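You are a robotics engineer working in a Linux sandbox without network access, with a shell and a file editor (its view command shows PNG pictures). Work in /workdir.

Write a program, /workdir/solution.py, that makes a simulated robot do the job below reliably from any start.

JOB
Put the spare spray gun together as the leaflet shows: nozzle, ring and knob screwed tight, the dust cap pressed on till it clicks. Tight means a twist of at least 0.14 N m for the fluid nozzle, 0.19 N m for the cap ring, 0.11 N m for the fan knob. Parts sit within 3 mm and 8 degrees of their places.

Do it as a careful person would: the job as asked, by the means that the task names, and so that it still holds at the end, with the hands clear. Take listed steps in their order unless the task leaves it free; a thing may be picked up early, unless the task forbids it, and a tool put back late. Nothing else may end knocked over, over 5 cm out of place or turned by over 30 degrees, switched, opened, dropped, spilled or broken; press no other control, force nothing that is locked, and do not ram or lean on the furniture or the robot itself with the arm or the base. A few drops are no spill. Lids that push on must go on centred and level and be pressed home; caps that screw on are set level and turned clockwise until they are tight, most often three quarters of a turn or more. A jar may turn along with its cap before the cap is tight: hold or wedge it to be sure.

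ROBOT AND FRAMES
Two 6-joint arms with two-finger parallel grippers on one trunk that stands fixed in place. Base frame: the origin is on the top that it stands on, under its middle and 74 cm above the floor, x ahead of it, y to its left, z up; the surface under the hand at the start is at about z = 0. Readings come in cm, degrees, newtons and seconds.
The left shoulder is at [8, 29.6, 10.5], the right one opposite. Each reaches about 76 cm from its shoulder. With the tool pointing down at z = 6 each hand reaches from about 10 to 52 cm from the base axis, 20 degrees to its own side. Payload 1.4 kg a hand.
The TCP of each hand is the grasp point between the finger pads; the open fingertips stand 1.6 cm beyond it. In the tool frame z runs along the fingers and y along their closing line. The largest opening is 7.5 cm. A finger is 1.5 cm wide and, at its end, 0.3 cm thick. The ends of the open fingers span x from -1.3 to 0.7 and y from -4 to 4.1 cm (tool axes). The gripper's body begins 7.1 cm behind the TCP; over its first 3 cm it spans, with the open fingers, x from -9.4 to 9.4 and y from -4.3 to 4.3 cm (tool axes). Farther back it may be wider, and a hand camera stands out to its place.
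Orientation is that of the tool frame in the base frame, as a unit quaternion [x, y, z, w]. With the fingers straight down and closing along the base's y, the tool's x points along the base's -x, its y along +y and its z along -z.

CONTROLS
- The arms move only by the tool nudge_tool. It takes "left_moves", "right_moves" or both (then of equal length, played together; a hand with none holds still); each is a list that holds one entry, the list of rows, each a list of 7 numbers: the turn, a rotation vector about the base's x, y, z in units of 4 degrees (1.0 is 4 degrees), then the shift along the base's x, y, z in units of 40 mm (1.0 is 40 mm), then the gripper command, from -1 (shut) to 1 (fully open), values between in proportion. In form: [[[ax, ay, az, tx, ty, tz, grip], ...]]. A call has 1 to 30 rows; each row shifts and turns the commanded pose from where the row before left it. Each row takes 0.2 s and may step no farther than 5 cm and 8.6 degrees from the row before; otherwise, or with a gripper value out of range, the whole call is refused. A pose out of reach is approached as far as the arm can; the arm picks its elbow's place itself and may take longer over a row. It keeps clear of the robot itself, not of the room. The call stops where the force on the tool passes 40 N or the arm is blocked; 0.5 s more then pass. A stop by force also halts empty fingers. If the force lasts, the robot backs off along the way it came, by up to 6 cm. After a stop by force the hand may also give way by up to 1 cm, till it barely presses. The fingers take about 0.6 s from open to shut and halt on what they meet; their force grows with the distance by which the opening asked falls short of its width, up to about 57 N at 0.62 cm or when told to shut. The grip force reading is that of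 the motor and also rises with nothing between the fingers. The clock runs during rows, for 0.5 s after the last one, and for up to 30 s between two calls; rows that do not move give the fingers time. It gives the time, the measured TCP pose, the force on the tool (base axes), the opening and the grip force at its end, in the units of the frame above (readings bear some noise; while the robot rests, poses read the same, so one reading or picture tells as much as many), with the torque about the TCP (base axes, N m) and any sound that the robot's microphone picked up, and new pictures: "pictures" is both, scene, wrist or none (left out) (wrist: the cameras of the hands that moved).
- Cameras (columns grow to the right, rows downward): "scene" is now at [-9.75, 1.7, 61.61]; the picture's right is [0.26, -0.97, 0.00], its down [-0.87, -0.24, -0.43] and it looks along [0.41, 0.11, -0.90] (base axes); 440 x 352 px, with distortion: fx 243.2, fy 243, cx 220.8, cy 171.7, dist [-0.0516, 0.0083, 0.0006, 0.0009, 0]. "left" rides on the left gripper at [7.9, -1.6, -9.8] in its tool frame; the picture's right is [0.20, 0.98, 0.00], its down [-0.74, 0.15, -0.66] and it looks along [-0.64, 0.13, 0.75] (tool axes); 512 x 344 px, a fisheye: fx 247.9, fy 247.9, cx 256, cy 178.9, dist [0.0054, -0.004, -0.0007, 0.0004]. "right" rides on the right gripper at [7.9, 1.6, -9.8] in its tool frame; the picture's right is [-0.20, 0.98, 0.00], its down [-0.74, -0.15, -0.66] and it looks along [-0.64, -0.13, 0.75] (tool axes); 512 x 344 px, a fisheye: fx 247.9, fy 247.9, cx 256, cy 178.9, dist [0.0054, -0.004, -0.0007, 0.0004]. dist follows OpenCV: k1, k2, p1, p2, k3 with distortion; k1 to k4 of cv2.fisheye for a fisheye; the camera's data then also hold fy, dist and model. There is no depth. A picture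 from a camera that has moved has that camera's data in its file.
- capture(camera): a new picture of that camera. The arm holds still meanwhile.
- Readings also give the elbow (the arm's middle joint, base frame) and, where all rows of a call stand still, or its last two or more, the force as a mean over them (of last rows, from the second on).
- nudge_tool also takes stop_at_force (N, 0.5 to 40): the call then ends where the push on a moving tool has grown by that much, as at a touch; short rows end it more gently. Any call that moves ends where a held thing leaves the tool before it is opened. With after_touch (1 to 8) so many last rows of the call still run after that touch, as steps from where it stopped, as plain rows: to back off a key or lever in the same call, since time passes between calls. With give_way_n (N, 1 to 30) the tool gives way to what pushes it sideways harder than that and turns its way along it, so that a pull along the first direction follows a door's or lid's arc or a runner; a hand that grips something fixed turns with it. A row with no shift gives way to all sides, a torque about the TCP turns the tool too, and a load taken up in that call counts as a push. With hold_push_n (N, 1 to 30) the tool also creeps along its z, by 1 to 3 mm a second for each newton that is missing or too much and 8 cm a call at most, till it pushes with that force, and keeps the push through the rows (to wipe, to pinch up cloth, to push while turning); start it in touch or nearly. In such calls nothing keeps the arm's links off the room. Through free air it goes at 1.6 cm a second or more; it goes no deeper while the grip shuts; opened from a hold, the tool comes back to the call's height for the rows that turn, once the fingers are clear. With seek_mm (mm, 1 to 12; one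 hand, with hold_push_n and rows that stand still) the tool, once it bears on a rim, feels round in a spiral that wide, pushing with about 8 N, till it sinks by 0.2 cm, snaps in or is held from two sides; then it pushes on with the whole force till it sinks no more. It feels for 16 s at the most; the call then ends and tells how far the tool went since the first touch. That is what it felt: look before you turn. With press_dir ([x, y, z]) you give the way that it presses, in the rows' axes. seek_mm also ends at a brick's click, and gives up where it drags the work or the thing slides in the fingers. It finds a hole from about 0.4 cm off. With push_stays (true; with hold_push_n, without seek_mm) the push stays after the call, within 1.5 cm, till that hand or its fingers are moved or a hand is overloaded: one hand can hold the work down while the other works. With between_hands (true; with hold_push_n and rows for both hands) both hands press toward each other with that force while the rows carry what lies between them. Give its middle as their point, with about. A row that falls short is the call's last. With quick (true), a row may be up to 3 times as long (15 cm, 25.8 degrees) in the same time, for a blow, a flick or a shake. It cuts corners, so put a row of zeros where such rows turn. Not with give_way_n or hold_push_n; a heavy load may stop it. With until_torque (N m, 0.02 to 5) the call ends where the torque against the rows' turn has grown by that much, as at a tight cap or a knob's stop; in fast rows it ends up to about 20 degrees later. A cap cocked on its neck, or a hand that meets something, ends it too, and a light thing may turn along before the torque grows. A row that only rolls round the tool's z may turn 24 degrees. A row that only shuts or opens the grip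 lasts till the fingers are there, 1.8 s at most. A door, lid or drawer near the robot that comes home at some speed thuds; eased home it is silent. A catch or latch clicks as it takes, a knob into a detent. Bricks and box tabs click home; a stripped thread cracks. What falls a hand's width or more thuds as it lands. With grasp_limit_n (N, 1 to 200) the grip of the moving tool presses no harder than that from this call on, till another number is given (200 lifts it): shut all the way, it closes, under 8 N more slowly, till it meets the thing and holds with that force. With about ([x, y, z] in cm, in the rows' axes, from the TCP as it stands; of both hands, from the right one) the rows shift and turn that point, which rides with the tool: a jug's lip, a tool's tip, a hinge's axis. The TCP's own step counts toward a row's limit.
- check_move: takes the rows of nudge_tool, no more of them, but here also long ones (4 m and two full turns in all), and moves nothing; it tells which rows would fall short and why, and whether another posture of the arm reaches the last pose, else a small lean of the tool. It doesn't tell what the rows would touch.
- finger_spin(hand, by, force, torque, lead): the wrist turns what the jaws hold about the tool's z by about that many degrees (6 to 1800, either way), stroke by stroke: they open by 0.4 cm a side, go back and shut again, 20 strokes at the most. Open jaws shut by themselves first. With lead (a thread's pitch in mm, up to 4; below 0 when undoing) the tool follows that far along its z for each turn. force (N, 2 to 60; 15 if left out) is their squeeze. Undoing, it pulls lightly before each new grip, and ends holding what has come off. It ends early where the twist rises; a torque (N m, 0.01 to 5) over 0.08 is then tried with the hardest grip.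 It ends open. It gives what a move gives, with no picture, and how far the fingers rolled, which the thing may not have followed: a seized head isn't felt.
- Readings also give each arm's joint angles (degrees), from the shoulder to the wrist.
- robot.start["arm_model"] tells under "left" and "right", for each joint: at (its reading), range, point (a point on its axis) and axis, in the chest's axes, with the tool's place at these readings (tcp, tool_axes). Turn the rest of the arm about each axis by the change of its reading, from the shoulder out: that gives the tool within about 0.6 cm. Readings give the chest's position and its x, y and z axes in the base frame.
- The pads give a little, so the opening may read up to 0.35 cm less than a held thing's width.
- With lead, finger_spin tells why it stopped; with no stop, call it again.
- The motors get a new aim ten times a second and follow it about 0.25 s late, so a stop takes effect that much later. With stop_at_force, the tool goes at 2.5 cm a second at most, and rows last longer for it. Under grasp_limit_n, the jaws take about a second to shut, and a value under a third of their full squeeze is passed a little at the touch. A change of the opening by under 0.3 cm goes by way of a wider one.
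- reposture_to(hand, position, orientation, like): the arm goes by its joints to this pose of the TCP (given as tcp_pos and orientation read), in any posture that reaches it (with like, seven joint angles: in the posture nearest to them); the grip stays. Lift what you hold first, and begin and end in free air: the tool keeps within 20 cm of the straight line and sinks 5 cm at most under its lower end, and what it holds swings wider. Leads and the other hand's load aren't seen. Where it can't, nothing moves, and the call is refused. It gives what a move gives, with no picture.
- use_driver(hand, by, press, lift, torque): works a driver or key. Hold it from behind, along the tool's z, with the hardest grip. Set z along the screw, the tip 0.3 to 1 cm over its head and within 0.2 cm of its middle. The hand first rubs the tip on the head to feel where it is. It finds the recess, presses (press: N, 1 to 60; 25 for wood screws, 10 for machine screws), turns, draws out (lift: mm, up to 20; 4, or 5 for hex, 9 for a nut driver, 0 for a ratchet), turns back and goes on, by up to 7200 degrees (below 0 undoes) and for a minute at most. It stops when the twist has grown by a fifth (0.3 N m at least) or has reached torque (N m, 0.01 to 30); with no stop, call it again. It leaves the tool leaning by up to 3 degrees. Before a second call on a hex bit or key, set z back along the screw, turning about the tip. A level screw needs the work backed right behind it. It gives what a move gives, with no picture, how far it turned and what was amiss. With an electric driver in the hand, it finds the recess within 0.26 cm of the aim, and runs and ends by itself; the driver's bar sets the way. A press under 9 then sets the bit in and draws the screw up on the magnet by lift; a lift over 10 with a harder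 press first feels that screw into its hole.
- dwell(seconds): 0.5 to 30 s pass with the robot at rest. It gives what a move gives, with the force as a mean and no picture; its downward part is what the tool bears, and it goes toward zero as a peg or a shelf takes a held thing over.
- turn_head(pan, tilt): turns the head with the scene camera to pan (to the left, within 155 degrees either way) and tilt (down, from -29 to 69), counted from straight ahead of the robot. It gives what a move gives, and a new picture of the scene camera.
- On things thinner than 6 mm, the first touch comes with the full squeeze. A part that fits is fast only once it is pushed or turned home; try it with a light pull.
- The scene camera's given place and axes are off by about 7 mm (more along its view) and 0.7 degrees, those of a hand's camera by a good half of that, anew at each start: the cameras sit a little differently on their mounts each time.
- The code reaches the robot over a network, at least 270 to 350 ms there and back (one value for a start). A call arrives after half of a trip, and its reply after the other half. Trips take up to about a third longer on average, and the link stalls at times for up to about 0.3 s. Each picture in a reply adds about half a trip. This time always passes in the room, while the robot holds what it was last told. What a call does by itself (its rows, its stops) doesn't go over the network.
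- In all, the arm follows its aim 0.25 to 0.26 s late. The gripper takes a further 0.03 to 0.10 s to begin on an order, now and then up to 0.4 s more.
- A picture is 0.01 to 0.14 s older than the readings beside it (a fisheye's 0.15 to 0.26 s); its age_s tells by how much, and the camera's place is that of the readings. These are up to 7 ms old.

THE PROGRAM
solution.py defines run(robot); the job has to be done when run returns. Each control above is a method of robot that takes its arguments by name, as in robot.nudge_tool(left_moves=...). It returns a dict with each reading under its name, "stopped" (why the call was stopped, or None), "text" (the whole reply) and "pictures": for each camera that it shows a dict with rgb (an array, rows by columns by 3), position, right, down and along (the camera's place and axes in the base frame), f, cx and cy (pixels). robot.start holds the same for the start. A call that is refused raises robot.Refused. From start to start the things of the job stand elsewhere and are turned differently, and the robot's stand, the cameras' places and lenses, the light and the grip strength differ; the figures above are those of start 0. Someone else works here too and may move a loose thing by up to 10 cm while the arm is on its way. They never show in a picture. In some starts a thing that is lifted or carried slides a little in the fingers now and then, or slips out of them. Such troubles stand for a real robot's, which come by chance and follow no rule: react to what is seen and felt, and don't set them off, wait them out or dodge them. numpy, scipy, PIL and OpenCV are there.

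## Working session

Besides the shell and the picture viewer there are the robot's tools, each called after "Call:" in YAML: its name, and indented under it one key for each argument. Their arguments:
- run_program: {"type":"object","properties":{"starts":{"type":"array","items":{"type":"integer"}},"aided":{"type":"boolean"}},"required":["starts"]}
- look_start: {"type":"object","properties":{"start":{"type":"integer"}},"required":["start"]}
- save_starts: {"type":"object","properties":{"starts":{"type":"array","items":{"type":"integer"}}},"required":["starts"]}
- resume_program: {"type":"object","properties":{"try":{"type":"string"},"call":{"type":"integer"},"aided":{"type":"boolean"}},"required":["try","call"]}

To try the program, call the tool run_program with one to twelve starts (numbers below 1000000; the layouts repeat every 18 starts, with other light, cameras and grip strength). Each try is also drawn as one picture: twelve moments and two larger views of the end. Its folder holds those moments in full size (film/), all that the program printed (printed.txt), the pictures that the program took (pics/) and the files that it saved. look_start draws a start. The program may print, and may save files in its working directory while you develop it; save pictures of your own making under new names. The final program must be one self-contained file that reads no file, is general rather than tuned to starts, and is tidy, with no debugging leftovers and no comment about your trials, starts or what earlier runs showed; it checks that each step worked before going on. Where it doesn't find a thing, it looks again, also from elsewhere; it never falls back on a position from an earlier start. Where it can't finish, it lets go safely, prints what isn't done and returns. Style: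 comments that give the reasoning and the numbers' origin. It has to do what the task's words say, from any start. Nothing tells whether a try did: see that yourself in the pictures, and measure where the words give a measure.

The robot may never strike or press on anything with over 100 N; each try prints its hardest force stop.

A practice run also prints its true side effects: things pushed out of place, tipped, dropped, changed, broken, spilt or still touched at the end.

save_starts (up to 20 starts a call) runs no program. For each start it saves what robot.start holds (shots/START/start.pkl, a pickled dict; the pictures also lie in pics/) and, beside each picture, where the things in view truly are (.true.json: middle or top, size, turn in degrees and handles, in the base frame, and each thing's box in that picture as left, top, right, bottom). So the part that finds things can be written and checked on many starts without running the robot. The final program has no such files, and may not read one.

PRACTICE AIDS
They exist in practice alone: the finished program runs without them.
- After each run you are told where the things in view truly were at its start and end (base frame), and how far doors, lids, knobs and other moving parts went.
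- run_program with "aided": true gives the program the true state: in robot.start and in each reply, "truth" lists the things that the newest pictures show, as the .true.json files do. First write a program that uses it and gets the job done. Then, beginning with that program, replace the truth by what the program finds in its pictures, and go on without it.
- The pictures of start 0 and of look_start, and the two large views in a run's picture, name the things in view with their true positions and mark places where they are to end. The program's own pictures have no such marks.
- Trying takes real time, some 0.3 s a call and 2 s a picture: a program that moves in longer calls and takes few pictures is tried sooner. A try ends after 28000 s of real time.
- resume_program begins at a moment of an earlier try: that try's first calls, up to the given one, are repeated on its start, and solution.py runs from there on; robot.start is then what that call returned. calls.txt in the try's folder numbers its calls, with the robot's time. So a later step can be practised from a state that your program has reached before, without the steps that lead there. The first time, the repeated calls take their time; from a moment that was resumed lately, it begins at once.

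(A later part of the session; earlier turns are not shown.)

```bash
cd /workdir && wc -l src/*.py && cat src/h_arm.py
```

```text
   216 src/a_geom.py
   165 src/b_fit.py
    97 src/c_shapes.py
    93 src/d_parts.py
    99 src/e_kin.py
    72 src/f_room.py
   236 src/g_find.py
   300 src/h_arm.py
   339 src/i_cell.py
   105 src/j_plan.py
   450 src/k_job.py
  2172 total


# ---------------------------------------------------------------- calibration

class Calibration:
    """A Kalman filter for the gun's place and for what makes each hand lie elsewhere than it is read.

    Joint offsets, a slightly tilted base and the camera's seat explain the gun's looks from all sides
    to 0.4 mm. What is left is the slack: it holds only near the posture where it was seen."""

    SPREADS = {"offset": (1.2, 1, 1, 3, 2, 2.5), "slack": (0.1, 0.05, 0.05, 0.06, 0.09, 0.09),
               "base": (0.3, 0.3, 0.2, 0.6, 0.6, 0.01), "mount": (0.4, 0.4, 0.4, 0.4, 0.4, 0.4)}

    def __init__(self):
        names = [(side, name) for side in ("left", "right") for name in self.SPREADS]
        self.index = {key: slice(3 + 6 * i, 9 + 6 * i) for i, key in enumerate(names)}
        self.spread = np.concatenate([(1, 1, 2), *(self.SPREADS[name] for _, name in names)])
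        self.x, self.P = np.zeros(len(self.spread)), np.diag(self.spread ** 2)

    def get(self, side, name):
        return self.x[self.index[side, name]]

    def forget_slack(self, side, degrees_moved):
        keep = np.ones(len(self.x))
        keep[self.index[side, "slack"]] = 0.8 * np.exp(-degrees_moved / 8)
        self.x *= keep
        self.P = self.P * np.outer(keep, keep) + np.diag((1 - keep ** 2) * self.spread ** 2)

    def update(self, residual, noise):
        """Takes in a measurement, unless it is too unlikely. residual() must work from self.x."""
        before = self.x.copy()
        for _ in range(2):
            here, r, H = self.x.copy(), residual(), []
            for step in 1e-3 * np.eye(len(here)):
                self.x = here + step
                H.append((r - residual()) / 1e-3)
            H = np.array(H).T
            S = H @ self.P @ H.T + noise
            surprise = r + H @ (here - before)
            gain = self.P @ H.T @ np.linalg.inv(S)
            self.x = before + gain @ surprise
        if surprise @ np.linalg.solve(S, surprise) > 60:
            self.x = before
            return False
        self.P = self.P - gain @ S @ gain.T
        return True


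# ---------------------------------------------------------------- one arm

class Setback(Exception):
    """A step did not work out, and things have to be looked at again."""


OPEN = 7.5
# The arm folded up over its base, fingers ahead and about 30 cm high. One arm waits so while the other works.
FOLDED = vec(0, -25, 80, 75, 90, 0)
# Friction lets each motor rest this far (degrees) behind its aim; from back-and-forth steps.
DEAD_BAND = vec(0.22, 0.42, 0.5, 0.35, 0.3, 0.33)
# The base joint bears no weight, so its link floats in the gear's play.
PLAY = vec(0.13, 0, 0, 0, 0, 0)
# N m for a degree between aim and joint; from the force readings while pressing.
STIFFNESS = np.radians(vec(80, 80, 80, 40, 10, 10))


class Arm:
    """Moves one arm. Postures are those of the motors; poses are true ones, by the calibration."""

    def __init__(self, robot, side, room, calibration):
        self.robot, self.side, self.room, self.calibration = robot, side, room, calibration
        self.chain = Chain(robot.start, side)
        self.nominal_mount = nominal_mount(side)
        self.other = None
        self.part, self.held = None, None       # what the hand holds, and its pose in the tool's frame
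        self.link, self.sounds = self.chain.at.copy(), ""
        self.read(robot.start)
        self.aim, self.centre, self.seen_from = self.q.copy(), np.zeros(6), self.q.copy()
        self.opening = self.sent_opening = OPEN
        self.calibrated = False

    def read(self, reply):
        def value(name):
            return reply[f"{self.side}_{name}"]
        T = pose(value("tcp_pos"), Rotation.from_quat(value("orientation")).as_matrix())
        self.q = self.chain.posture(value("joint angles"), T)
        self.link = np.clip(self.link, self.q - PLAY, self.q + PLAY)
        self.gap, self.force, self.moment = value("finger_gap"), vec(*value("ft_force")), vec(*value("moment"))
        self.sounds += str(reply.get("heard") or "")

    @property
    def heard_click(self):
        return "snap" in self.sounds or "click" in self.sounds

    # -- where things are

    def errors(self):
        offset, slack, base, mount = (self.calibration.get(self.side, name) for name in Calibration.SPREADS)
        return offset + slack, pose(base[:3]) @ about(self.chain.base, base[3:])

    @property
    def mount(self):
        return moved(self.nominal_mount, self.calibration.get(self.side, "mount"), np.zeros(3))

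    def tools(self, postures):
        offset, base = self.errors()
        return base @ self.chain.forward(postures + offset)[0]

    @property
    def tool(self):
        return self.tools(self.link)[0]

    @property
    def heading(self):
        return bearing(self.tool[:, 1]) - 90

    @property
    def camera(self):
        return self.tool @ self.mount

    def solve(self, poses, seed=None):
        """Postures for these poses, and how many degrees each keeps from the joints' ends (-99: none)."""
        offset, base = self.errors()
        q, reached = self.chain.inverse(inv(base) @ poses, seed)
        q = q - offset
        return q, np.where(reached, np.minimum(q - self.chain.low, self.chain.high - q).min(1), -99)

    def balls(self, postures, gap=None):
        """Middles and radii of balls that cover the hand, with its load, and of those that cover the arm."""
        hand = hand_balls(self.gap if gap is None else gap, self.nominal_mount[:3, 3])
        if self.part:
            load = *apply(self.held, self.part.middle), np.hypot(self.part.radius, self.part.height / 2)
            hand = np.vstack([load, hand])
        T = self.tools(postures)
        rods = list(zip(self.chain.links(postures), (2, 6, 6, 2)))
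        return ((np.einsum("nij,bj->nbi", T[:, :3, :3], hand[:, :3]) + T[:, None, :3, 3], hand[:, 3]),
                (np.concatenate([np.linspace(a, b, n, axis=1) for (a, b, _), n in rods], 1),
                 np.concatenate([np.full(n, r) for (_, _, r), n in rods])))

    def clearance(self, postures, skip=(), gap=None, touching=()):
        """How far (cm) the arm keeps from the room, from its own base and from the other, folded, arm.

        The things in skip do not count; those in touching count for all but the fingertips and the load."""
        postures = np.atleast_2d(postures)
        (hand, hand_radii), (arm, arm_radii) = self.balls(postures, gap)
        points, radii = np.concatenate([hand, arm[:, 4:]], 1), np.r_[hand_radii, arm_radii[4:]]
        n = TIP_BALLS + bool(self.part)
        best = np.minimum((self.room.distance(points[:, :n], (*skip, *touching)) - radii[:n]).min(1),
                          (self.room.distance(points[:, n:], skip) - radii[n:]).min(1))
        for a, b, radius in self.chain.links(postures)[:2]:
            best = np.minimum(best, (rod_distance(hand, a, b) - hand_radii - radius).min(1))
        for middles, other_radii in self.other.balls(FOLDED[None], OPEN):
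            apart = cdist(points.reshape(-1, 3), middles[0]).reshape(*points.shape[:2], -1)
            best = np.minimum(best, (apart - other_radii - radii[:, None]).min((1, 2)) - 1.5)
        return best

    # -- moving

    def play(self, aims, **options):
        """Sends the motors through these aims, a row each, after the fingers have gone to their opening.

        Tells why the robot stopped, if it did."""
        aims = [*aims] if self.opening == self.sent_opening else [self.aim, *aims]
        ends = np.vstack([self.aim, aims])
        T = self.chain.forward(ends)[0]
        # A row may shift by 5 cm and turn by 8.6 degrees.
        sizes = [max(np.linalg.norm((b - a)[:3, 3]) / 4.6, np.linalg.norm(rotvec(b @ inv(a))) / 8.1) for a, b in zip(T, T[1:])]
        aims = np.vstack([np.linspace(a, b, int(size) + 2)[1:] for a, b, size in zip(ends, ends[1:], sizes)])
        self.sent_opening = self.opening
        grip = float(np.clip(2 * self.opening / OPEN - 1, -1, 1))
        for i in range(0, len(aims), 30):
            chunk = aims[i:i + 30]
            T = self.chain.forward(np.vstack([self.aim, chunk]))[0]
            rows = [[*(rotvec(b[:3, :3] @ a[:3, :3].T) / 4).tolist(), *((b - a)[:3, 3] / 4).tolist(), grip]
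                    for a, b in zip(T, T[1:])]
            motor = self.q
            for aim in chunk - self.centre:
                motor = np.clip(motor, aim - DEAD_BAND, aim + DEAD_BAND)
                self.link = np.clip(self.link, motor - PLAY, motor + PLAY)
            reply = self.robot.nudge_tool(**{f"{self.side}_moves": [rows]}, **options)
            self.read(reply)
            self.aim = self.q + self.centre if reply["stopped"] else chunk[-1].copy()
            if reply["stopped"]:
                return reply["stopped"]
        return None

    def learn_centre(self, before, gain):
        """After a move through free air: a motor that turned rests at the trailing end of its dead band."""
        behind, turned = self.aim - self.q, self.q - before
        self.centre = np.clip(self.centre, behind - DEAD_BAND, behind + DEAD_BAND)
        self.centre += gain * (np.abs(turned) > 0.12) * (behind - np.sign(turned) * DEAD_BAND - self.centre)

    @property
    def lead(self):
        """Where each aim stands in its dead band, from -1 to 1."""
        return (self.aim - self.centre - self.link) / (DEAD_BAND + PLAY)

    def aims_for(self, postures):
        """Aims that take the links through these postures, leading each by its friction and play."""
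        lead, aims = self.lead, []
        for q, step in zip(postures, np.diff(np.vstack([self.link, postures]), axis=0)):
            lead = np.clip(lead + step / 0.05, -1, 1)
            aims.append(q + self.centre + lead * (DEAD_BAND + PLAY))
        return aims + aims[-1:]

    def follow(self, postures, free=True):
        """Goes through these postures; free says that nothing touches the hand at their end."""
        before = np.vstack([self.q, postures])[max(len(postures) - 2, 0)]
        stopped = self.play(self.aims_for(postures))
        if stopped:
            raise Setback(f"the {self.side} arm {stopped}")
        if free:
            self.learn_centre(before, 0.6 if len(postures) > 1 else 0.9)

    def travel(self, goal, margin=2.5):
        """Goes to a posture by a free way."""
        way = route(self.clearance, self.q, goal, self.chain.low, self.chain.high, margin)
        if way is None:
            raise Setback(f"the {self.side} arm found no free way")
        legs = [between(a, b, 1.25) for a, b in zip(way, way[1:])]
        # Short steps at each corner keep the lagging arm from cutting it.
        self.follow(np.vstack([np.vstack([leg[:-1], 0.75 * leg[-1] + 0.25 * np.vstack([a, leg])[-2], leg[-1]])
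                               for a, leg in zip(way, legs)]))

    def postures(self, poses, seed):
        """Postures that take the tool through these poses.

        Where a joint would pass its end, it stays there, and the hand keeps its place but leans a little."""
        offset, base = self.errors()
        low, high = self.chain.low + 0.7, self.chain.high - 0.7
        postures = []
        for T in poses:
            (seed,), (room,) = self.solve(T, seed)
            if room < -12:
                raise Setback(f"a pose is out of the {self.side} arm's reach")
            q = np.clip(seed, low, high)
            for _ in range(3 if room < 0.7 else 0):
                (error,), (J,) = self.chain.miss((inv(base) @ T)[None], q + offset, 0.02)
                q = np.clip(q + np.linalg.pinv(J * (q > low) * (q < high)) @ error, low, high)
            postures.append(q)
        return np.array(postures)

    def go(self, goal, margin=2.0):
        self.travel(self.postures([goal], None)[0], margin)

    def glide(self, goal, step=1.0, free=True):
        """Takes the tool straight to a pose, in rows of so many cm (or four times as many degrees)."""
        here = self.tool
        shift, spin = goal[:3, 3] - here[:3, 3], rotvec(goal[:3, :3] @ here[:3, :3].T)
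        n = int(max(np.linalg.norm(shift), np.linalg.norm(spin) / 4) / step) + 1
        self.follow(self.postures([pose(here[:3, 3] + t * shift, turn(t * spin) @ here[:3, :3])
                                   for t in np.linspace(0, 1, n + 1)[1:]], self.q), free)

    @property
    def point(self):
        """What has to be placed exactly, in the tool's frame: the load's underside, or the fingertips."""
        return self.held[:3, 3] if self.part else Z * 1.3

    def jacobian(self):
        """That point's shift (cm) and the tool's turn (degrees) for a degree of each joint."""
        (T,), (J,) = self.chain.jacobian(self.link + self.errors()[0])
        return np.vstack([J[:3] + np.radians(np.cross(J[3:].T, T[:3, :3] @ self.point)).T, J[3:]])

    def settle(self, goal, within=(0.06, 0.06, 0.12), tries=5):
        """Corrects the pose till the readings put the point within so many cm of its goal.

        A joint that goes on the way it went lands within about 0.05 degrees, one that turns back within 0.18.
        So each step moves those joints only that promise the least error."""
        weight = vec(*(0.06 / np.asarray(within)), 0.05, 0.05, 0.04)
        for _ in range(tries):
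            error = np.r_[apply(goal, self.point) - apply(self.tool, self.point), rotvec(goal @ inv(self.tool))]
            if np.all(np.abs(error) < (*within, 2, 2, 2)):
                return
            J, best = self.jacobian() * weight[:, None], (np.inf, None)
            for chosen in np.ndindex((2,) * 6):
                step = np.linalg.pinv(J * chosen) @ (error * weight) * chosen
                doubt = np.where(step * self.lead > 0.5 * np.abs(step), 0.05, 0.18) * chosen
                cost = ((J @ step - error * weight) ** 2).sum() + ((J * doubt) ** 2).sum()
                best = min(best, (cost, step), key=lambda option: option[0])
            if not best[1].any():
                return
            step = best[1] + 0.05 * np.sign(best[1]) * (np.abs(best[1]) < 0.05)
            self.follow([np.clip(self.link + step, self.chain.low + 0.7, self.chain.high - 0.7)])

    def give(self, force):
        """How far (degrees) the aims have to lie beyond the joints for the point to push with this force (N)."""
        return np.degrees(self.jacobian()[:3].T @ force) / 100 / STIFFNESS

    def relax(self):
        """Takes the aims back to where the arm is, so that it no longer pushes."""
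        self.play([self.q + self.centre])

    def set_fingers(self, opening, **options):
        self.opening = opening
        self.play([self.aim], **options)

    def picture(self):
        if np.any(self.q != self.seen_from):
            self.calibration.forget_slack(self.side, np.linalg.norm(self.q - self.seen_from))
        self.seen_from = self.q.copy()
        return Picture(self.robot.capture(camera=self.side)["pictures"][self.side])
```

```bash
cd /workdir && cat src/e_kin.py src/f_room.py src/d_parts.py
```

```text
# ---------------------------------------------------------------- kinematics

def hand_axes(heading, pitch):
    """The tool's axes when it leans forward by pitch from straight down, facing that heading."""
    return turn(Z * heading) @ turn(Y * (180 - pitch))


class Chain:
    """One arm's six joints (degrees), for many postures at once."""

    JOINTS = [0, 1, 3, 4, 5, 6]     # the third entry of the robot's lists is no joint

    def __init__(self, start, side):
        model = start["arm_model"][side]
        chest = pose(start["chest position"], np.array(start["chest axes"], float).T)
        self.at = np.array(model["at"], float)[self.JOINTS]
        self.low, self.high = np.array(model["range"], float)[self.JOINTS].T
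        self.points = apply(chest, model["point"])[self.JOINTS]
        self.axes = unit(np.array(model["axis"], float)[self.JOINTS] @ chest[:3, :3].T)
        u, _, v = np.linalg.svd(np.array(model["tool_axes"], float).T)
        self.tool = chest @ pose(model["tcp"], u @ v)
        self.base = self.points[0] * (1, 1, 0)
        self.cross = np.cross(np.eye(3)[None], self.axes[:, None])

    def forward(self, q):
        """Tool poses, and each joint's point and axis."""
        a = np.radians(np.atleast_2d(q) - self.at)[..., None, None]
        turns = np.eye(3) + np.sin(a) * self.cross + (1 - np.cos(a)) * (self.cross @ self.cross)
        R, t = np.tile(np.eye(3), (len(a), 1, 1)), np.zeros((len(a), 3))
        points, axes = [], []
        for i, (point, axis) in enumerate(zip(self.points, self.axes)):
            points.append(R @ point + t)
            axes.append(R @ axis)
            R = R @ turns[:, i]
            t = points[-1] - R @ point
        T = np.tile(np.eye(4), (len(a), 1, 1))
        T[:, :3, :3], T[:, :3, 3] = R, t
        return T @ self.tool, np.stack(points, 1), np.stack(axes, 1)

    def jacobian(self, q):
        """The tool's shift (cm) and turn (degrees) for a degree of each joint."""
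        T, points, axes = self.forward(q)
        return T, np.concatenate([np.radians(np.cross(axes, T[:, None, :3, 3] - points)), axes], 2).transpose(0, 2, 1)

    def inverse(self, poses, seed=None):
        """Postures for these tool poses, and whether each was reached; the joints' ends are not heeded."""
        poses = np.asarray(poses).reshape(-1, 4, 4)
        if seed is None:
            q = np.tile(vec(0, 25, 80, 60, 90, 0), (len(poses), 1))
            wrist = poses[:, :3] @ vec(-4.4, 0, -16.5, 1)
            out = bearing((wrist - self.base).T)
            q[:, 0] = self.at[0] + self.axes[0, 2] * (out - bearing(self.points[4] - self.base))
            q[:, 5] = np.sign(self.axes[5] @ self.tool[:3, 2]) * wrap(out + 90 - bearing(poses[:, :2, 1].T))
        else:
            q = np.broadcast_to(seed, (len(poses), 6)).astype(float)
        for _ in range(25):
            error, J = self.miss(poses, q, 0.3)
            if np.abs(error).max() < 1e-3:
                break
            Jt = J.transpose(0, 2, 1)
            step = np.linalg.solve(Jt @ J + 1e-4 * np.eye(6), Jt @ error[..., None])[..., 0]
            q = q + step * np.minimum(1, 25 / (np.abs(step).max(1, keepdims=True) + 1e-9))
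        return q, np.abs(error).max(1) < 0.02

    def miss(self, poses, q, cm_per_degree):
        """By how much the postures miss the poses, and the Jacobians, with turns weighed against shifts."""
        T, J = self.jacobian(q)
        turns = Rotation.from_matrix(poses[:, :3, :3] @ T[:, :3, :3].transpose(0, 2, 1)).as_rotvec(degrees=True)
        weight = np.repeat([1, cm_per_degree], 3)
        return np.hstack([poses[:, :3, 3] - T[:, :3, 3], turns]) * weight, J * weight[:, None]

    def posture(self, joints, T):
        """The joints' readings (in steps of 0.1 degrees), refined by the finer reading of the tool's pose."""
        q = np.array(joints, float)[self.JOINTS]
        (model,), (J,) = self.jacobian(q)
        error = np.r_[T[:3, 3] - model[:3, 3], rotvec(T[:3, :3] @ model[:3, :3].T)]
        weighted = J.T / vec(0.006, 0.006, 0.006, 0.035, 0.035, 0.035) ** 2
        return q + np.linalg.solve(weighted @ J + np.eye(6) / 0.03 ** 2, weighted @ error)

    def reach_left(self, q):
        """How much farther (cm) the wrist could get from the shoulder."""
        shoulder, elbow, wrist = np.moveaxis(self.forward(q)[1][:, 1:4], 1, 0)
        return sum(sign * np.linalg.norm(v, axis=1) for sign, v in ((1, elbow - shoulder), (1, wrist - elbow), (-1, wrist - shoulder)))

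    def links(self, q):
        """The base, upper arm, forearm and wrist as rods: (one end, other end, radius)."""
        _, p, axes = self.forward(q)
        foot = np.broadcast_to(self.base, p[:, 0].shape)
        return [(foot, p[:, 1], 5.0), (p[:, 1], p[:, 2], 4.6), (p[:, 2], p[:, 3], 5.0),
                (p[:, 4] - 4 * axes[:, 4] * np.sign(((p[:, 4] - p[:, 5]) * axes[:, 4]).sum(1))[:, None], p[:, 4], 4.0)]


def rod_distance(points, a, b):
    """Distance of points (postures x points x 3) from rods (postures x 3)."""
    d, ab = points - a[:, None], (b - a)[:, None]
    t = np.clip((d * ab).sum(-1) / (ab * ab).sum(-1), 0, 1)
    return np.linalg.norm(d - t[..., None] * ab, axis=-1)


# ---------------------------------------------------------------- keeping clear

class Room:
    """The table and all that stands on it, as boxes and upright cylinders."""

    def __init__(self):
        self.things = {}

    def put(self, name, obstacles, T=np.eye(4)):
        self.things[name] = [(inv(T @ place), half, radius) for place, half, radius in obstacles]

    def distance(self, points, skip=()):
        points = points.astype(np.float32)
        best = np.full(points.shape[:-1], 99.0) if "table" in skip else points[..., 2].copy()
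        for name, obstacles in self.things.items():
            for view, half, radius in obstacles if name not in skip else ():
                view = view.astype(np.float32)
                x, y, z = np.moveaxis(np.abs(points @ view[:3, :3].T + view[:3, 3]) - half.astype(np.float32), -1, 0)
                side = np.hypot(np.maximum(x, 0), np.maximum(y, 0)) + np.minimum(np.maximum(x, y), 0) - radius
                d = np.hypot(np.maximum(side, 0), np.maximum(z, 0)) + np.minimum(np.maximum(side, z), 0)
                best = np.minimum(best, d)
        return best


# Degrees of each joint that move the hand about as far as one row may (4 cm or 8 degrees).
STRIDE = vec(5.5, 5.5, 6.5, 8, 8, 8)


def between(a, b, fineness=1.0):
    """Postures on the straight way from a to b, without a."""
    n = max(1, int(np.ceil(np.linalg.norm((b - a) / STRIDE) * fineness)))
    return np.linspace(a, b, n + 1)[1:]


def route(clearance, start, goal, low, high, margin):
    """The corners of a short way between two postures, or None: a roadmap whose edges are checked on demand.

    Near an end that is itself closer than the margin to something, the way only has to get no closer."""
    ends = np.array([start, goal])
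    at_ends = np.minimum(clearance(ends), margin) - 0.2

    def free(postures):
        away = np.linalg.norm((postures[:, None] - ends) / STRIDE, axis=2)
        return clearance(postures) >= np.minimum((at_ends + 0.7 * np.maximum(away - 0.5, 0)).min(1), margin)

    if free(between(start, goal, 3)).all():
        return ends
    random = np.random.default_rng(0)
    for count, spread in ((200, 3), (500, 5), (900, 8)):
        along = np.clip(random.uniform(-0.3, 1.3, (count, 1)), 0, 1)
        nodes = start + along * (goal - start) + random.normal(size=(count, 6)) * STRIDE * spread * random.uniform(0.2, 1, (count, 1))
        nodes = np.clip(nodes, low + 3, high - 3)
        nodes = np.vstack([ends, nodes[free(nodes)]])
        cost = np.linalg.norm((nodes[:, None] - nodes) / STRIDE, axis=2) + 1.5
        checked = set()
        for _ in range(count):
            lengths, before = dijkstra(cost, indices=0, return_predecessors=True)
            if np.isinf(lengths[1]):
                break
            path = [1]
            while path[0]:
                path.insert(0, before[path[0]])
            for i, j in zip(path, path[1:]):
                if (i, j) not in checked and not free(between(nodes[i], nodes[j], 3)).all():
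                    cost[i, j] = cost[j, i] = 0
                    break
                checked.add((i, j))
            else:
                return nodes[path]
    return None


# ---------------------------------------------------------------- the parts

class Part:
    """A part to fit. Its frame has z up its axis from the middle of its underside.

    Gripping. width: what the fingers close on; squeeze (N); tip: how far over the underside the fingertips
    end; waist: the height of the middle of the band that can be gripped.
    Heights of its underside on the gun. clear: above all that it has to pass; mouth: where the fit gets narrow;
    past: under every rim that can catch it; rest: where its own weight takes it; seat: where it has to end.
    axis: where on the gun it goes.
    period: the turn after which it looks the same; turns and tight (N m): its thread; peg: its height in store."""

    def __init__(self, name, colour, pieces, width, squeeze, tip, waist, clear, mouth, past, rest, seat,
                 axis=np.zeros(3), period=0, turns=0, tight=0.0, peg=0.0):
        self.name, self.colour, self.pieces = name, colour, pieces
        self.width, self.squeeze, self.tip, self.waist = width, squeeze, tip, waist
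        self.clear, self.mouth, self.past, self.rest, self.seat = clear, mouth, past, rest, seat
        self.axis, self.period, self.turns, self.tight, self.peg = axis, period, turns, tight, peg
        self.solids = [piece for piece in pieces if isinstance(piece, Solid)]
        self.points = np.vstack([piece.points for piece in pieces])
        self.radius, self.height = np.hypot(*self.points[:, :2].T).max(), self.points[:, 2].max()
        self.middle = Z * self.height / 2
        self.room = [pillar(self.radius, (0, self.height))]

    def lowest(self, T):
        return apply(T, self.points)[:, 2].min()

    def resting(self, R, spot):
        """The pose in which it is turned by R, has its middle over the spot, and touches the spot's level."""
        T = pose(-R @ self.middle, R)
        return shifted(T, spot - Z * self.lowest(T))

    def upright(self, z, yaw=0.0):
        """The pose, in the gun's frame, in which it stands level at a height over its place."""
        return pose(self.axis + z * Z, turn(Z * yaw))

    def falls(self):
        """The leans (degrees) in which it can come to lie after a fall. The air cap's flange props it up."""
        return {BAFFLE: [0], SEAL: [0], NOZZLE: [0, 90], AIR_CAP: [0, 98]}.get(self, [0, 90, 180])


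def lean_of(T):
    return angle_between(T[:3, 2], Z)


def drum(radius, low, high, material, chamfer=0.04):
    return lathe([(radius - 0.03, low), (radius, low + 0.03), (radius, high - chamfer), (radius - chamfer, high)],
                 material)


def hole(radius, z):
    """A hole in the top, or at z = 0 in the underside."""
    return Mark(circle(radius, z, 20), Z if z else -Z, "hole")


def hexagon(flats, low, high, material):
    """Two of its flats face along x."""
    return Solid(np.vstack([circle(flats / np.sqrt(3), z, 6) for z in (low, high)]) @ turn(Z * 30), material)


# The shapes are fitted to close pictures, and the heights on the gun follow from them. The fingertips reach
# under the two washers and meet the gun first, so these slide down the last bit of the post by themselves.
BAFFLE = Part("air baffle", "blue", [drum(1.75, 0, 0.8, "blue"), hole(0.52, 0.8)],
              width=3.5, squeeze=20, tip=-0.1, waist=0.4,
              clear=NEEDLE_TOP, mouth=POST_TOP, past=16.4, rest=HEAD_TOP, seat=HEAD_TOP, peg=1.8)
SEAL = Part("nozzle seal", "white", [drum(0.978, 0, 0.4, "white"), hole(0.52, 0.4)],
            width=2.0, squeeze=12, tip=-0.25, waist=0.2,
            clear=NEEDLE_TOP, mouth=POST_TOP, past=16.85, rest=16.0, seat=16.0, peg=1.8)
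NOZZLE = Part("fluid nozzle", "grey",
              [hexagon(1.915, 0, 1.03, "grey"), lathe([(0.937, 1.03), (0.31, 2.215)], "grey", 20),
               Mark(circle(0.937, 1.03, 20), Z, "seam"), hole(0.17, 2.215), hole(0.55, 0)],
              width=1.9, squeeze=30, tip=0.25, waist=0.55,
              clear=NEEDLE_TOP, mouth=POST_TOP, past=16.97, rest=16.7, seat=16.4, period=60, turns=3, tight=0.14)
AIR_CAP = Part("air cap", "red",
               [drum(1.8, 0, 0.48, "red"), drum(1.51, 0.48, 2.55, "red", 0.1), hole(0.5, 2.55), hole(1.2, 0),
                *(block((x - 0.24, x + 0.24), (-0.36, 0.36), (2.5, 3.6), "red", 0.05) for x in (-1.1, 1.1))],
               width=3.0, squeeze=35, tip=1.2, waist=1.8,
               clear=18.6, mouth=17.4, past=16.3, rest=16.0, seat=16.0, period=180)
RING = Part("cap ring", "black",
            [lathe([(2.3, 0), (2.4, 0.1), (2.4, 2.6), (2.22, 2.82)], "black"), hole(1.58, 2.82), hole(1.98, 0)],
            width=4.8, squeeze=30, tip=0.8, waist=1.4,
            clear=19.6, mouth=17.3, past=14.85, rest=14.5, seat=14.03, turns=3, tight=0.19)
DUST_CAP = Part("dust cap", "yellow", [drum(1.85, 0, 3.45, "yellow", 0.17), hole(1.55, 0)],
                width=3.7, squeeze=45, tip=1.3, waist=1.7,
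                clear=19.6, mouth=19.6, past=18.0, rest=17.06, seat=16.92)
KNOB = Part("fan knob", "gold",
            [drum(0.735, 0, 0.8, "gold"), lathe([(1.1, 0.78), (1.21, 0.88), (1.21, 1.91), (0.9, 2.21)], "gold"),
             hole(0.36, 0)],
            width=2.4, squeeze=30, tip=0.7, waist=1.4,
            clear=STUD_TOP, mouth=STUD_TOP, past=12.9, rest=12.6, seat=ARM_TOP, axis=STUD, turns=6, tight=0.11)
PARTS = [BAFFLE, SEAL, NOZZLE, AIR_CAP, RING, DUST_CAP, KNOB]      # the leaflet's order
```

```bash
cd /workdir && cat src/j_plan.py && sed -n 1,230p src/k_job.py
```

```text
# ---------------------------------------------------------------- choosing grips

# The wrist cannot point straight down as high up as the gun's top, so the hand leans forward by a pitch.
# It closes on a part's sides, and keeps that pitch, and so the part upright, until it lets go.
PITCHES = np.arange(-40, 51, 5)
SWINGS = np.arange(-140, 141, 5)     # headings, counted from the way the arm reaches out
SLACK = 2.0                         # how much wider than a part the fingers open
TIP_CORNERS = vec((0.4, 0, 1.6), (0.7, 0, 1.3), (-0.62, 0, 1.6))
AT_GUN, AT_TABLE = ("gun", "stack"), ("table", "board")     # what the fingertips may touch there


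def grip_on(part, T, heading, pitch):
    """The tool's pose for a part that lies so: the vertical through its waist runs up the middle of the blades."""
    R, waist = hand_axes(0, pitch), apply(T, Z * part.waist)
    tips = waist[2] - (part.waist - part.tip if lean_of(T) < 45 else 0.7)
    ahead = R[0] @ (0.009 * pitch - 0.08, 0, 1.3)
    return pose((*waist[:2], max(tips, 0.05)), turn(Z * heading)) @ pose((-ahead, 0, -(TIP_CORNERS @ R[2]).min()), R)


def squared_up(part, T, heading):
    """The nearest heading at which the fingers close across a lying part, or on two flats of the nozzle."""
    if 45 < lean_of(T) < 135:
        return heading - wrap(heading - bearing(T[:, 2]), 180)
    return heading - wrap(heading + 90 - bearing(T[:, 0]), 60) if part is NOZZLE else heading


def ease(arm, part, poses, rise, touching):
    """How well (over 0: feasible, up to 1) an arm can take these poses round a part, and go straight up from them."""
    flat = poses.reshape(-1, 4, 4)
    result = np.ones(len(flat))
    for lift in (0, rise):
        good = np.flatnonzero(result > 0)
        if len(good):
            postures, room = arm.solve(pose(lift * Z) @ flat[good])
            clear = arm.clearance(postures, [part.name], part.width + SLACK, touching)
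            margins = (room - 1.5) / 6, (clear - 0.3) / 2, (arm.chain.reach_left(postures) - 2) / 7
            result[good] = np.min([result[good], *margins], 0)
    return np.maximum(result, 0).reshape(poses.shape[:-2])


def spun_round(poses, spot, headings):
    """Poses for the heading 0, turned about the vertical through a spot to each of the headings."""
    return np.array([about(spot, Z * heading) for heading in headings]) @ np.array(poses)[:, None]


def widest(headings, eases):
    """The widest range of feasible headings, clockwise from above."""
    edges = np.flatnonzero(np.diff(np.r_[0, eases > 0.05, 0])).reshape(-1, 2)
    if not len(edges):
        return 0.0, 0.0
    first, end = max(edges, key=np.diff)
    return headings[end - 1], headings[first]


# Among equals, the hand that faces the way the arm reaches out leaves most room for corrections.
FACING = 1 - 0.3 * (SWINGS / 140) ** 2
# A pitch of about 22 degrees gives the best pictures and leaves the wrist room.
LEANING = np.exp(-((PITCHES - 22) / 35) ** 2)
# A little chance in each choice keeps a second try from repeating the first.
CHANCE = np.random.default_rng(0)


class Grips:
    """The ease, by pitch and heading, with which an arm can grip a part that lies so."""

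    def __init__(self, arm, part, T, rise, touching):
        spot = apply(T, Z * part.waist)
        self.headings = bearing(spot - arm.chain.base) + SWINGS
        poses = spun_round([grip_on(part, T, 0, pitch) for pitch in PITCHES], spot, self.headings)
        self.ease = ease(arm, part, poses, rise, touching) * FACING * CHANCE.uniform(0.93, 1, poses.shape[:2])
        if touching is AT_GUN:
            self.ease[PITCHES < 5] = 0
        self.strokes = np.array([widest(self.headings, row) for row in self.ease])
        self.spans = self.strokes[:, 0] - self.strokes[:, 1]


# What a grip is worth that only serves to put a part down again: better placed, or stood up, or just turned.
RELAY, STAND_UP, TURN_ROUND = 1e-3, 1e-3, 1e-5


def best_pick(arm, part, T, at_gun, gun_y):
    """The best (value, heading, pitch) for taking up a loose part. With over RELAY it can go straight on the gun."""
    grips = Grips(arm, part, T, 4, AT_TABLE)
    headings = squared_up(part, T, grips.headings)
    if lean_of(T) < 45:
        onward = np.tile(at_gun.ease.max(1)[:, None], len(headings))
        if part is AIR_CAP:
            # The heading at the gun has to bring the horns along its y.
            fits = np.abs(wrap(at_gun.headings - headings[:, None] + bearing(T[:, 0]) - gun_y, 180)) <= 2.5
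            onward = (at_gun.ease[:, None] * fits).max(2)
        if part.turns:
            onward *= np.minimum(0.3 + at_gun.spans / 150, 1)[:, None]
        onward = np.maximum(onward, RELAY) * LEANING[:, None]
    elif lean_of(T) < 135:
        # Turning the hand from one end of its pitches to the other stands a lying part up.
        top_ahead = np.cos(np.radians(headings - bearing(T[:, 2]))) > 0
        needed = PITCHES[:, None] + np.where(top_ahead, 1, -1) * lean_of(T)
        onward = np.maximum(STAND_UP * ramp(np.abs(needed - 2.5), 62, 42), TURN_ROUND * LEANING[:, None])
    else:
        onward = STAND_UP * ramp(np.abs(PITCHES - 2.5), 15, 42)[:, None]
    value = grips.ease * onward * (np.abs(headings - grips.headings) <= 2.5)
    row, column = np.unravel_index(value.argmax(), value.shape)
    return value[row, column], headings[column], PITCHES[row]


# ---------------------------------------------------------------- the job

# The joints' friction adds up to this much (N m) to the twist that is read while a part turns freely.
IDLE_TWIST = 0.14
FULL_SQUEEZE = 200      # a limit this high is none


class Job(Cell):

    def on_gun(self, part, held, z, heading, aside=np.zeros(3)):
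        """The tool's pose that brings a part, held so, upright to a height over its place."""
        yaw = heading + 90 - bearing(held[1, :3])
        if part is AIR_CAP:
            yaw -= wrap(yaw - bearing(self.gun[:, 1]), 180)
        return pose(apply(self.gun, part.axis + aside + z * Z), turn(Z * yaw)) @ inv(held)

    def gun_grips(self, part, T, rise):
        return {arm: Grips(arm, part, self.gun @ T, rise, AT_GUN) for arm in self.arms}

    # -- getting a part into the hand

    def plan_pick(self, part, T, at_gun):
        """The best (value, arm, heading, pitch); bringing out the other arm has to be worth it."""
        picks = [(arm, *best_pick(arm, part, T, at_gun[arm], bearing(self.gun[:, 1]))) for arm in self.arms]
        return max(((value * (0.8 if self.folded(arm) else 1), arm, *grip) for arm, value, *grip in picks),
                   key=lambda pick: pick[0])

    def fetch(self, part):
        """Ends with the part in a hand that can put it on the gun; on the way it may be put down and taken anew."""
        at_gun = self.gun_grips(part, part.upright(part.rest), part.clear - part.rest + 0.8)
        for _ in range(6):
            arm = next((arm for arm in self.arms if arm.part), None)
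            if arm is None:
                if part not in self.places:
                    self.search(part)
                value, arm, heading, pitch = self.plan_pick(part, self.places[part], at_gun)
                if not value:
                    self.miss(part, self.places[part][:3, 3])
                    raise Setback(f"the {part.name} seems to lie where no hand can grip it")
                if not arm.calibrated:
                    self.use(arm)
                    return self.fetch(part)
                self.use(arm)
                self.take(arm, part, heading, pitch)
            if self.ways_on(arm)[1].any():
                return arm
            self.put_down(arm, at_gun)
        raise Setback(f"no grip was found that gets the {part.name} to the gun")

    def take(self, arm, part, heading, pitch):
        """Comes down round a loose part, looking at it three times on the way, grips it and lifts it."""
        def grip(lift=0.0):
            return shifted(grip_on(part, self.places[part], squared_up(part, self.places[part], heading), pitch), lift * Z)

        arm.opening = min(OPEN, part.width + SLACK + 0.6)
        arm.go(grip(5.5))
        view, planned = self.view(arm.picture(), arm), self.places[part]
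        score, T = self.sight_part(view, part, 4)
        if score < 0.55:
            self.miss(part, planned[:3, 3])
            self.survey(view, 0.9)
            raise Setback(f"the {part.name} is not where it was seen")
        self.note(part, T, score)
        if flat_distance(apply(T, part.middle), apply(planned, part.middle)) > 2 or angle_between(T[:3, 2], planned[:3, 2]) > 25:
            raise Setback(f"the {part.name} lies otherwise than it seemed")
        for lift in (2.8, 0):
            arm.glide(grip(lift))
            view = self.view(arm.picture(), arm)
            score, T = self.sight_part(view, part, 0.6)
            if score < 0.15 and lift:
                raise Setback(f"the {part.name} went out of sight")
            # Between the fingers less of it shows, so a fit that jumps is more likely wrong than the one before.
            if score > 0.55 and flat_distance(apply(T, part.middle), apply(self.places[part], part.middle)) < 0.3 + lift / 4:
                self.note(part, T, score)
        arm.settle(grip(), (0.1, 0.1, 0.06), 3)
        self.shut(arm, part, part.squeeze)
        # The fingers have pulled it into their middle, and turned the nozzle's flats or a lying part to face them.
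        T, across = self.places[part], unit(arm.tool[:3, 1] * (1, 1, 0))
        waist = apply(T, Z * part.waist)
        T = about(waist, Z * (arm.heading - squared_up(part, T, arm.heading))) @ T
        T = shifted(T, across * (across @ (apply(arm.tool, arm.point) - waist)))
        arm.part, arm.held = part, inv(arm.tool) @ T
        self.forget(part)
        self.levels[part], self.missed_at[part] = [0], []
        # The first centimetre goes slowly, as a washer has to come off its peg.
        arm.glide(shifted(arm.tool, 1.2 * Z), 0.4, free=False)
        arm.glide(shifted(arm.tool, 3.5 * Z), 1.5)
        self.check_load(arm)
        self.sight_load(arm, arm.picture())

    def shut(self, arm, part, squeeze):
        arm.set_fingers(0, grasp_limit_n=squeeze)
        # The pads give by up to 0.35 cm.
        if not -0.4 < arm.gap - part.width < 0.12:
            arm.play([arm.aim] * 3)
        if not -0.4 < arm.gap - part.width < 0.12:
            raise Setback(f"the fingers closed to {arm.gap:.1f} cm on the {part.name}")

    def check_load(self, arm):
        if arm.part and arm.gap < arm.part.width - 0.6:
            part, T, arm.part = arm.part, inv(self.gun) @ arm.tool @ arm.held, None
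            if flat_distance(T[:3, 3], part.axis) < 1.5:
                # It may well have dropped onto its place.
                self.set_fitted(part, part.upright(part.mouth, bearing(T[:, 0])))
                self.let_go(arm, part)
                self.inspect(arm, part)
            else:
                self.miss(part, apply(self.gun, T[:3, 3]), fallen=True)
            raise Setback(f"the {part.name} slipped out of the fingers")

    def put_down(self, arm, at_gun):
        """Puts the load on a free spot from which it is better to take: upright if the hand can turn so far."""
        part = arm.part
        spots = grid((12, 45, 4.0), (-36, 37, 4.0), (0, 1))
        space = self.room.distance(spots, ["table"])
        # Most grips are feasible some 24 cm from an arm's base, with 9 cm of space.
        suits = ramp(space, 3.5, 9) * np.exp(-((flat_distance(spots, arm.chain.base) - 24) / 16) ** 2)
        grips = [pose(R=hand_axes(0, pitch)) for pitch in PITCHES]
        grips = [shifted(T, -apply(T @ arm.held, part.middle)) for T in grips]
        grips = [shifted(T, -Z * min(part.lowest(T @ arm.held), apply(T, TIP_CORNERS)[:, 2].min())) for T in grips]
        leans = np.array([lean_of(T @ arm.held) for T in grips])
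        # Let go with a lean of up to 20 degrees, a part rocks onto its underside or its side.
        worth = np.maximum(ramp(leans, 20, 0), 0.01 * ramp(np.abs(leans - 90), 30, 0))
        best = 0, None, None
        for _ in range(6):
            spot = spots[suits.argmax()]
            suits *= ramp(flat_distance(spots, spot), 0, 14)
            headings = bearing(spot - arm.chain.base) + SWINGS[::2]
            poses = pose(spot) @ spun_round(grips, np.zeros(3), headings)
            values = np.zeros(poses.shape[:2])
            values[worth > 0] = ease(arm, part, poses[worth > 0], 4, ["table"]) * worth[worth > 0, None] * FACING[::2]
            if values.any():
                goal = poses[np.unravel_index(values.argmax(), values.shape)]
                T = goal @ arm.held
                axis = Z if lean_of(T) < 45 else T[:3, 2] * (1, 1, 0)
                T = part.resting(turn(swing(T[:3, 2], axis)) @ T[:3, :3], spot)
                value = self.plan_pick(part, T, at_gun)[0] * values.max() ** 0.5
                best = max(best, (value, goal, T), key=lambda option: option[0])
        _, goal, T = best
        if goal is None:
            raise Setback(f"there is no spot to put the {part.name} down")
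        arm.go(shifted(goal, 3.5 * Z))
        self.check_load(arm)
        arm.glide(shifted(goal, 0.5 * Z))
        arm.glide(shifted(goal, -0.1 * Z), 0.2, free=False)
        arm.part = None
        self.note(part, T)
        self.leans[part] = part.falls() if angle_between(T[:3, 2], (goal @ arm.held)[:3, 2]) > 8 or lean_of(T) > 45 else [0]
        arm.set_fingers(min(OPEN, part.width + SLACK))
        arm.glide(shifted(arm.tool, 4.5 * Z))

    # -- putting it on

    def ways_on(self, arm):
        """Headings, and the ease with which the hand can put its load on the gun at each."""
        part = arm.part
        headings = bearing(apply(self.gun, part.axis) - arm.chain.base) + SWINGS
        poses = np.array([self.on_gun(part, arm.held, part.rest, heading) for heading in headings])
        # The fingers of a hand that stood a part up, or that leans over backward, do not hold it as the gun needs.
        tips = apply(inv(arm.held), TIP_CORNERS)[:, 2].min()
        fit_to_use = abs(tips - part.tip) < 0.5 and arm.held[0, 2] < 0
        return headings, ease(arm, part, poses, part.clear - part.rest + 0.8, AT_GUN) * FACING * fit_to_use

    def aim_at_gun(self, arm):
        """One picture shows both the gun and the load, so the errors of arm and camera drop out."""
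        self.check_load(arm)
        self.sight_load(arm, self.look_at_gun(arm))
        if arm.part is DUST_CAP and abs(self.horns_askew()) > 4.5:
            raise Setback("the air cap has turned")

    def put_on(self, arm):
        """Brings the load over its place, looking three times on the way down, and leaves it there."""
        part = arm.part
        headings, eases = self.ways_on(arm)

        def over(z, aside=np.zeros(3)):
            return self.on_gun(part, arm.held, z, headings[eases.argmax()], aside)

        arm.go(over(part.clear + 2))
        self.aim_at_gun(arm)
        for z in sorted({part.clear + 0.4, part.mouth + 0.4}, reverse=True):
            arm.glide(over(z), 0.6)
            self.aim_at_gun(arm)
            arm.settle(over(z))
        self.lower(arm, over)
        self.check_load(arm)
        arm.part = None
        self.set_fitted(part, part.upright(part.rest, bearing((inv(self.gun) @ arm.tool @ arm.held)[:, 0])))
        self.let_go(arm, part)
        self.inspect(arm, part)

    def lower(self, arm, over):
        """Sinks the load till it stops under the last rim; over(z, aside) gives the tool's poses.

        It is led at most 0.8 cm lower than it is, which makes 3 N. Where it catches, it is led to and fro in a
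        widening star (circles would roll the air cap round); friction keeps it some 0.4 cm behind."""
        part, spoke, now = arm.part, 0.0, (arm.tool @ arm.held)[2, 3]
        while spoke < 1:
            before, z = now, max(now - 0.8, part.rest - 0.4)
            if spoke:
                ends = circle(spoke, 0, 6)[:3] @ turn(Z * CHANCE.uniform(0, 180))
                poses = [over(z, share * end) for end in ends for share in (0.5, 1, 1, 0.3, -0.4, -1, -1, -0.4, 0)]
            else:
                poses = [over(min(before, z + up)) for up in (0.6, 0.4, 0.2, 0)]
            arm.follow(arm.postures(poses, arm.q), free=False)
            now = (arm.tool @ arm.held)[2, 3]
            sank = now < before - 0.25
            # The wider the star that found nothing deeper, the likelier this is the bottom, and misjudged.
            if now < part.past + spoke / 4 and (z < part.rest - 0.3 or not sank):
                return
            spoke = 0.0 if sank else max(spoke + 0.15, 0.3)
        raise Setback(f"the {part.name} caught {now - part.rest:.1f} cm over its place")

    def let_go(self, arm, part):
        """Opens the fingers and rises over the part."""
        arm.relax()
        arm.set_fingers(2 * part.radius + 1.2)
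        top = max(self.fitted[part][2, 3] + part.height, part.clear)
        arm.glide(shifted(arm.tool, Z * max(0, top + 1.2 - apply(arm.tool, TIP_CORNERS)[:, 2].min())))

    def inspect(self, arm, part):
        """Sees how a part sits that lies loose on the gun; bad news are checked from two more sides."""
        spot, seen = apply(self.gun, part.axis + (part.clear + 5) * Z), False
        for side in (None, 45, -45):
            if side is None or self.face(arm, spot, side, 2, 22):
                T = self.sight_fitted(arm, self.look_at_gun(arm), part)
                if T is not None:
                    self.set_fitted(part, T)
```

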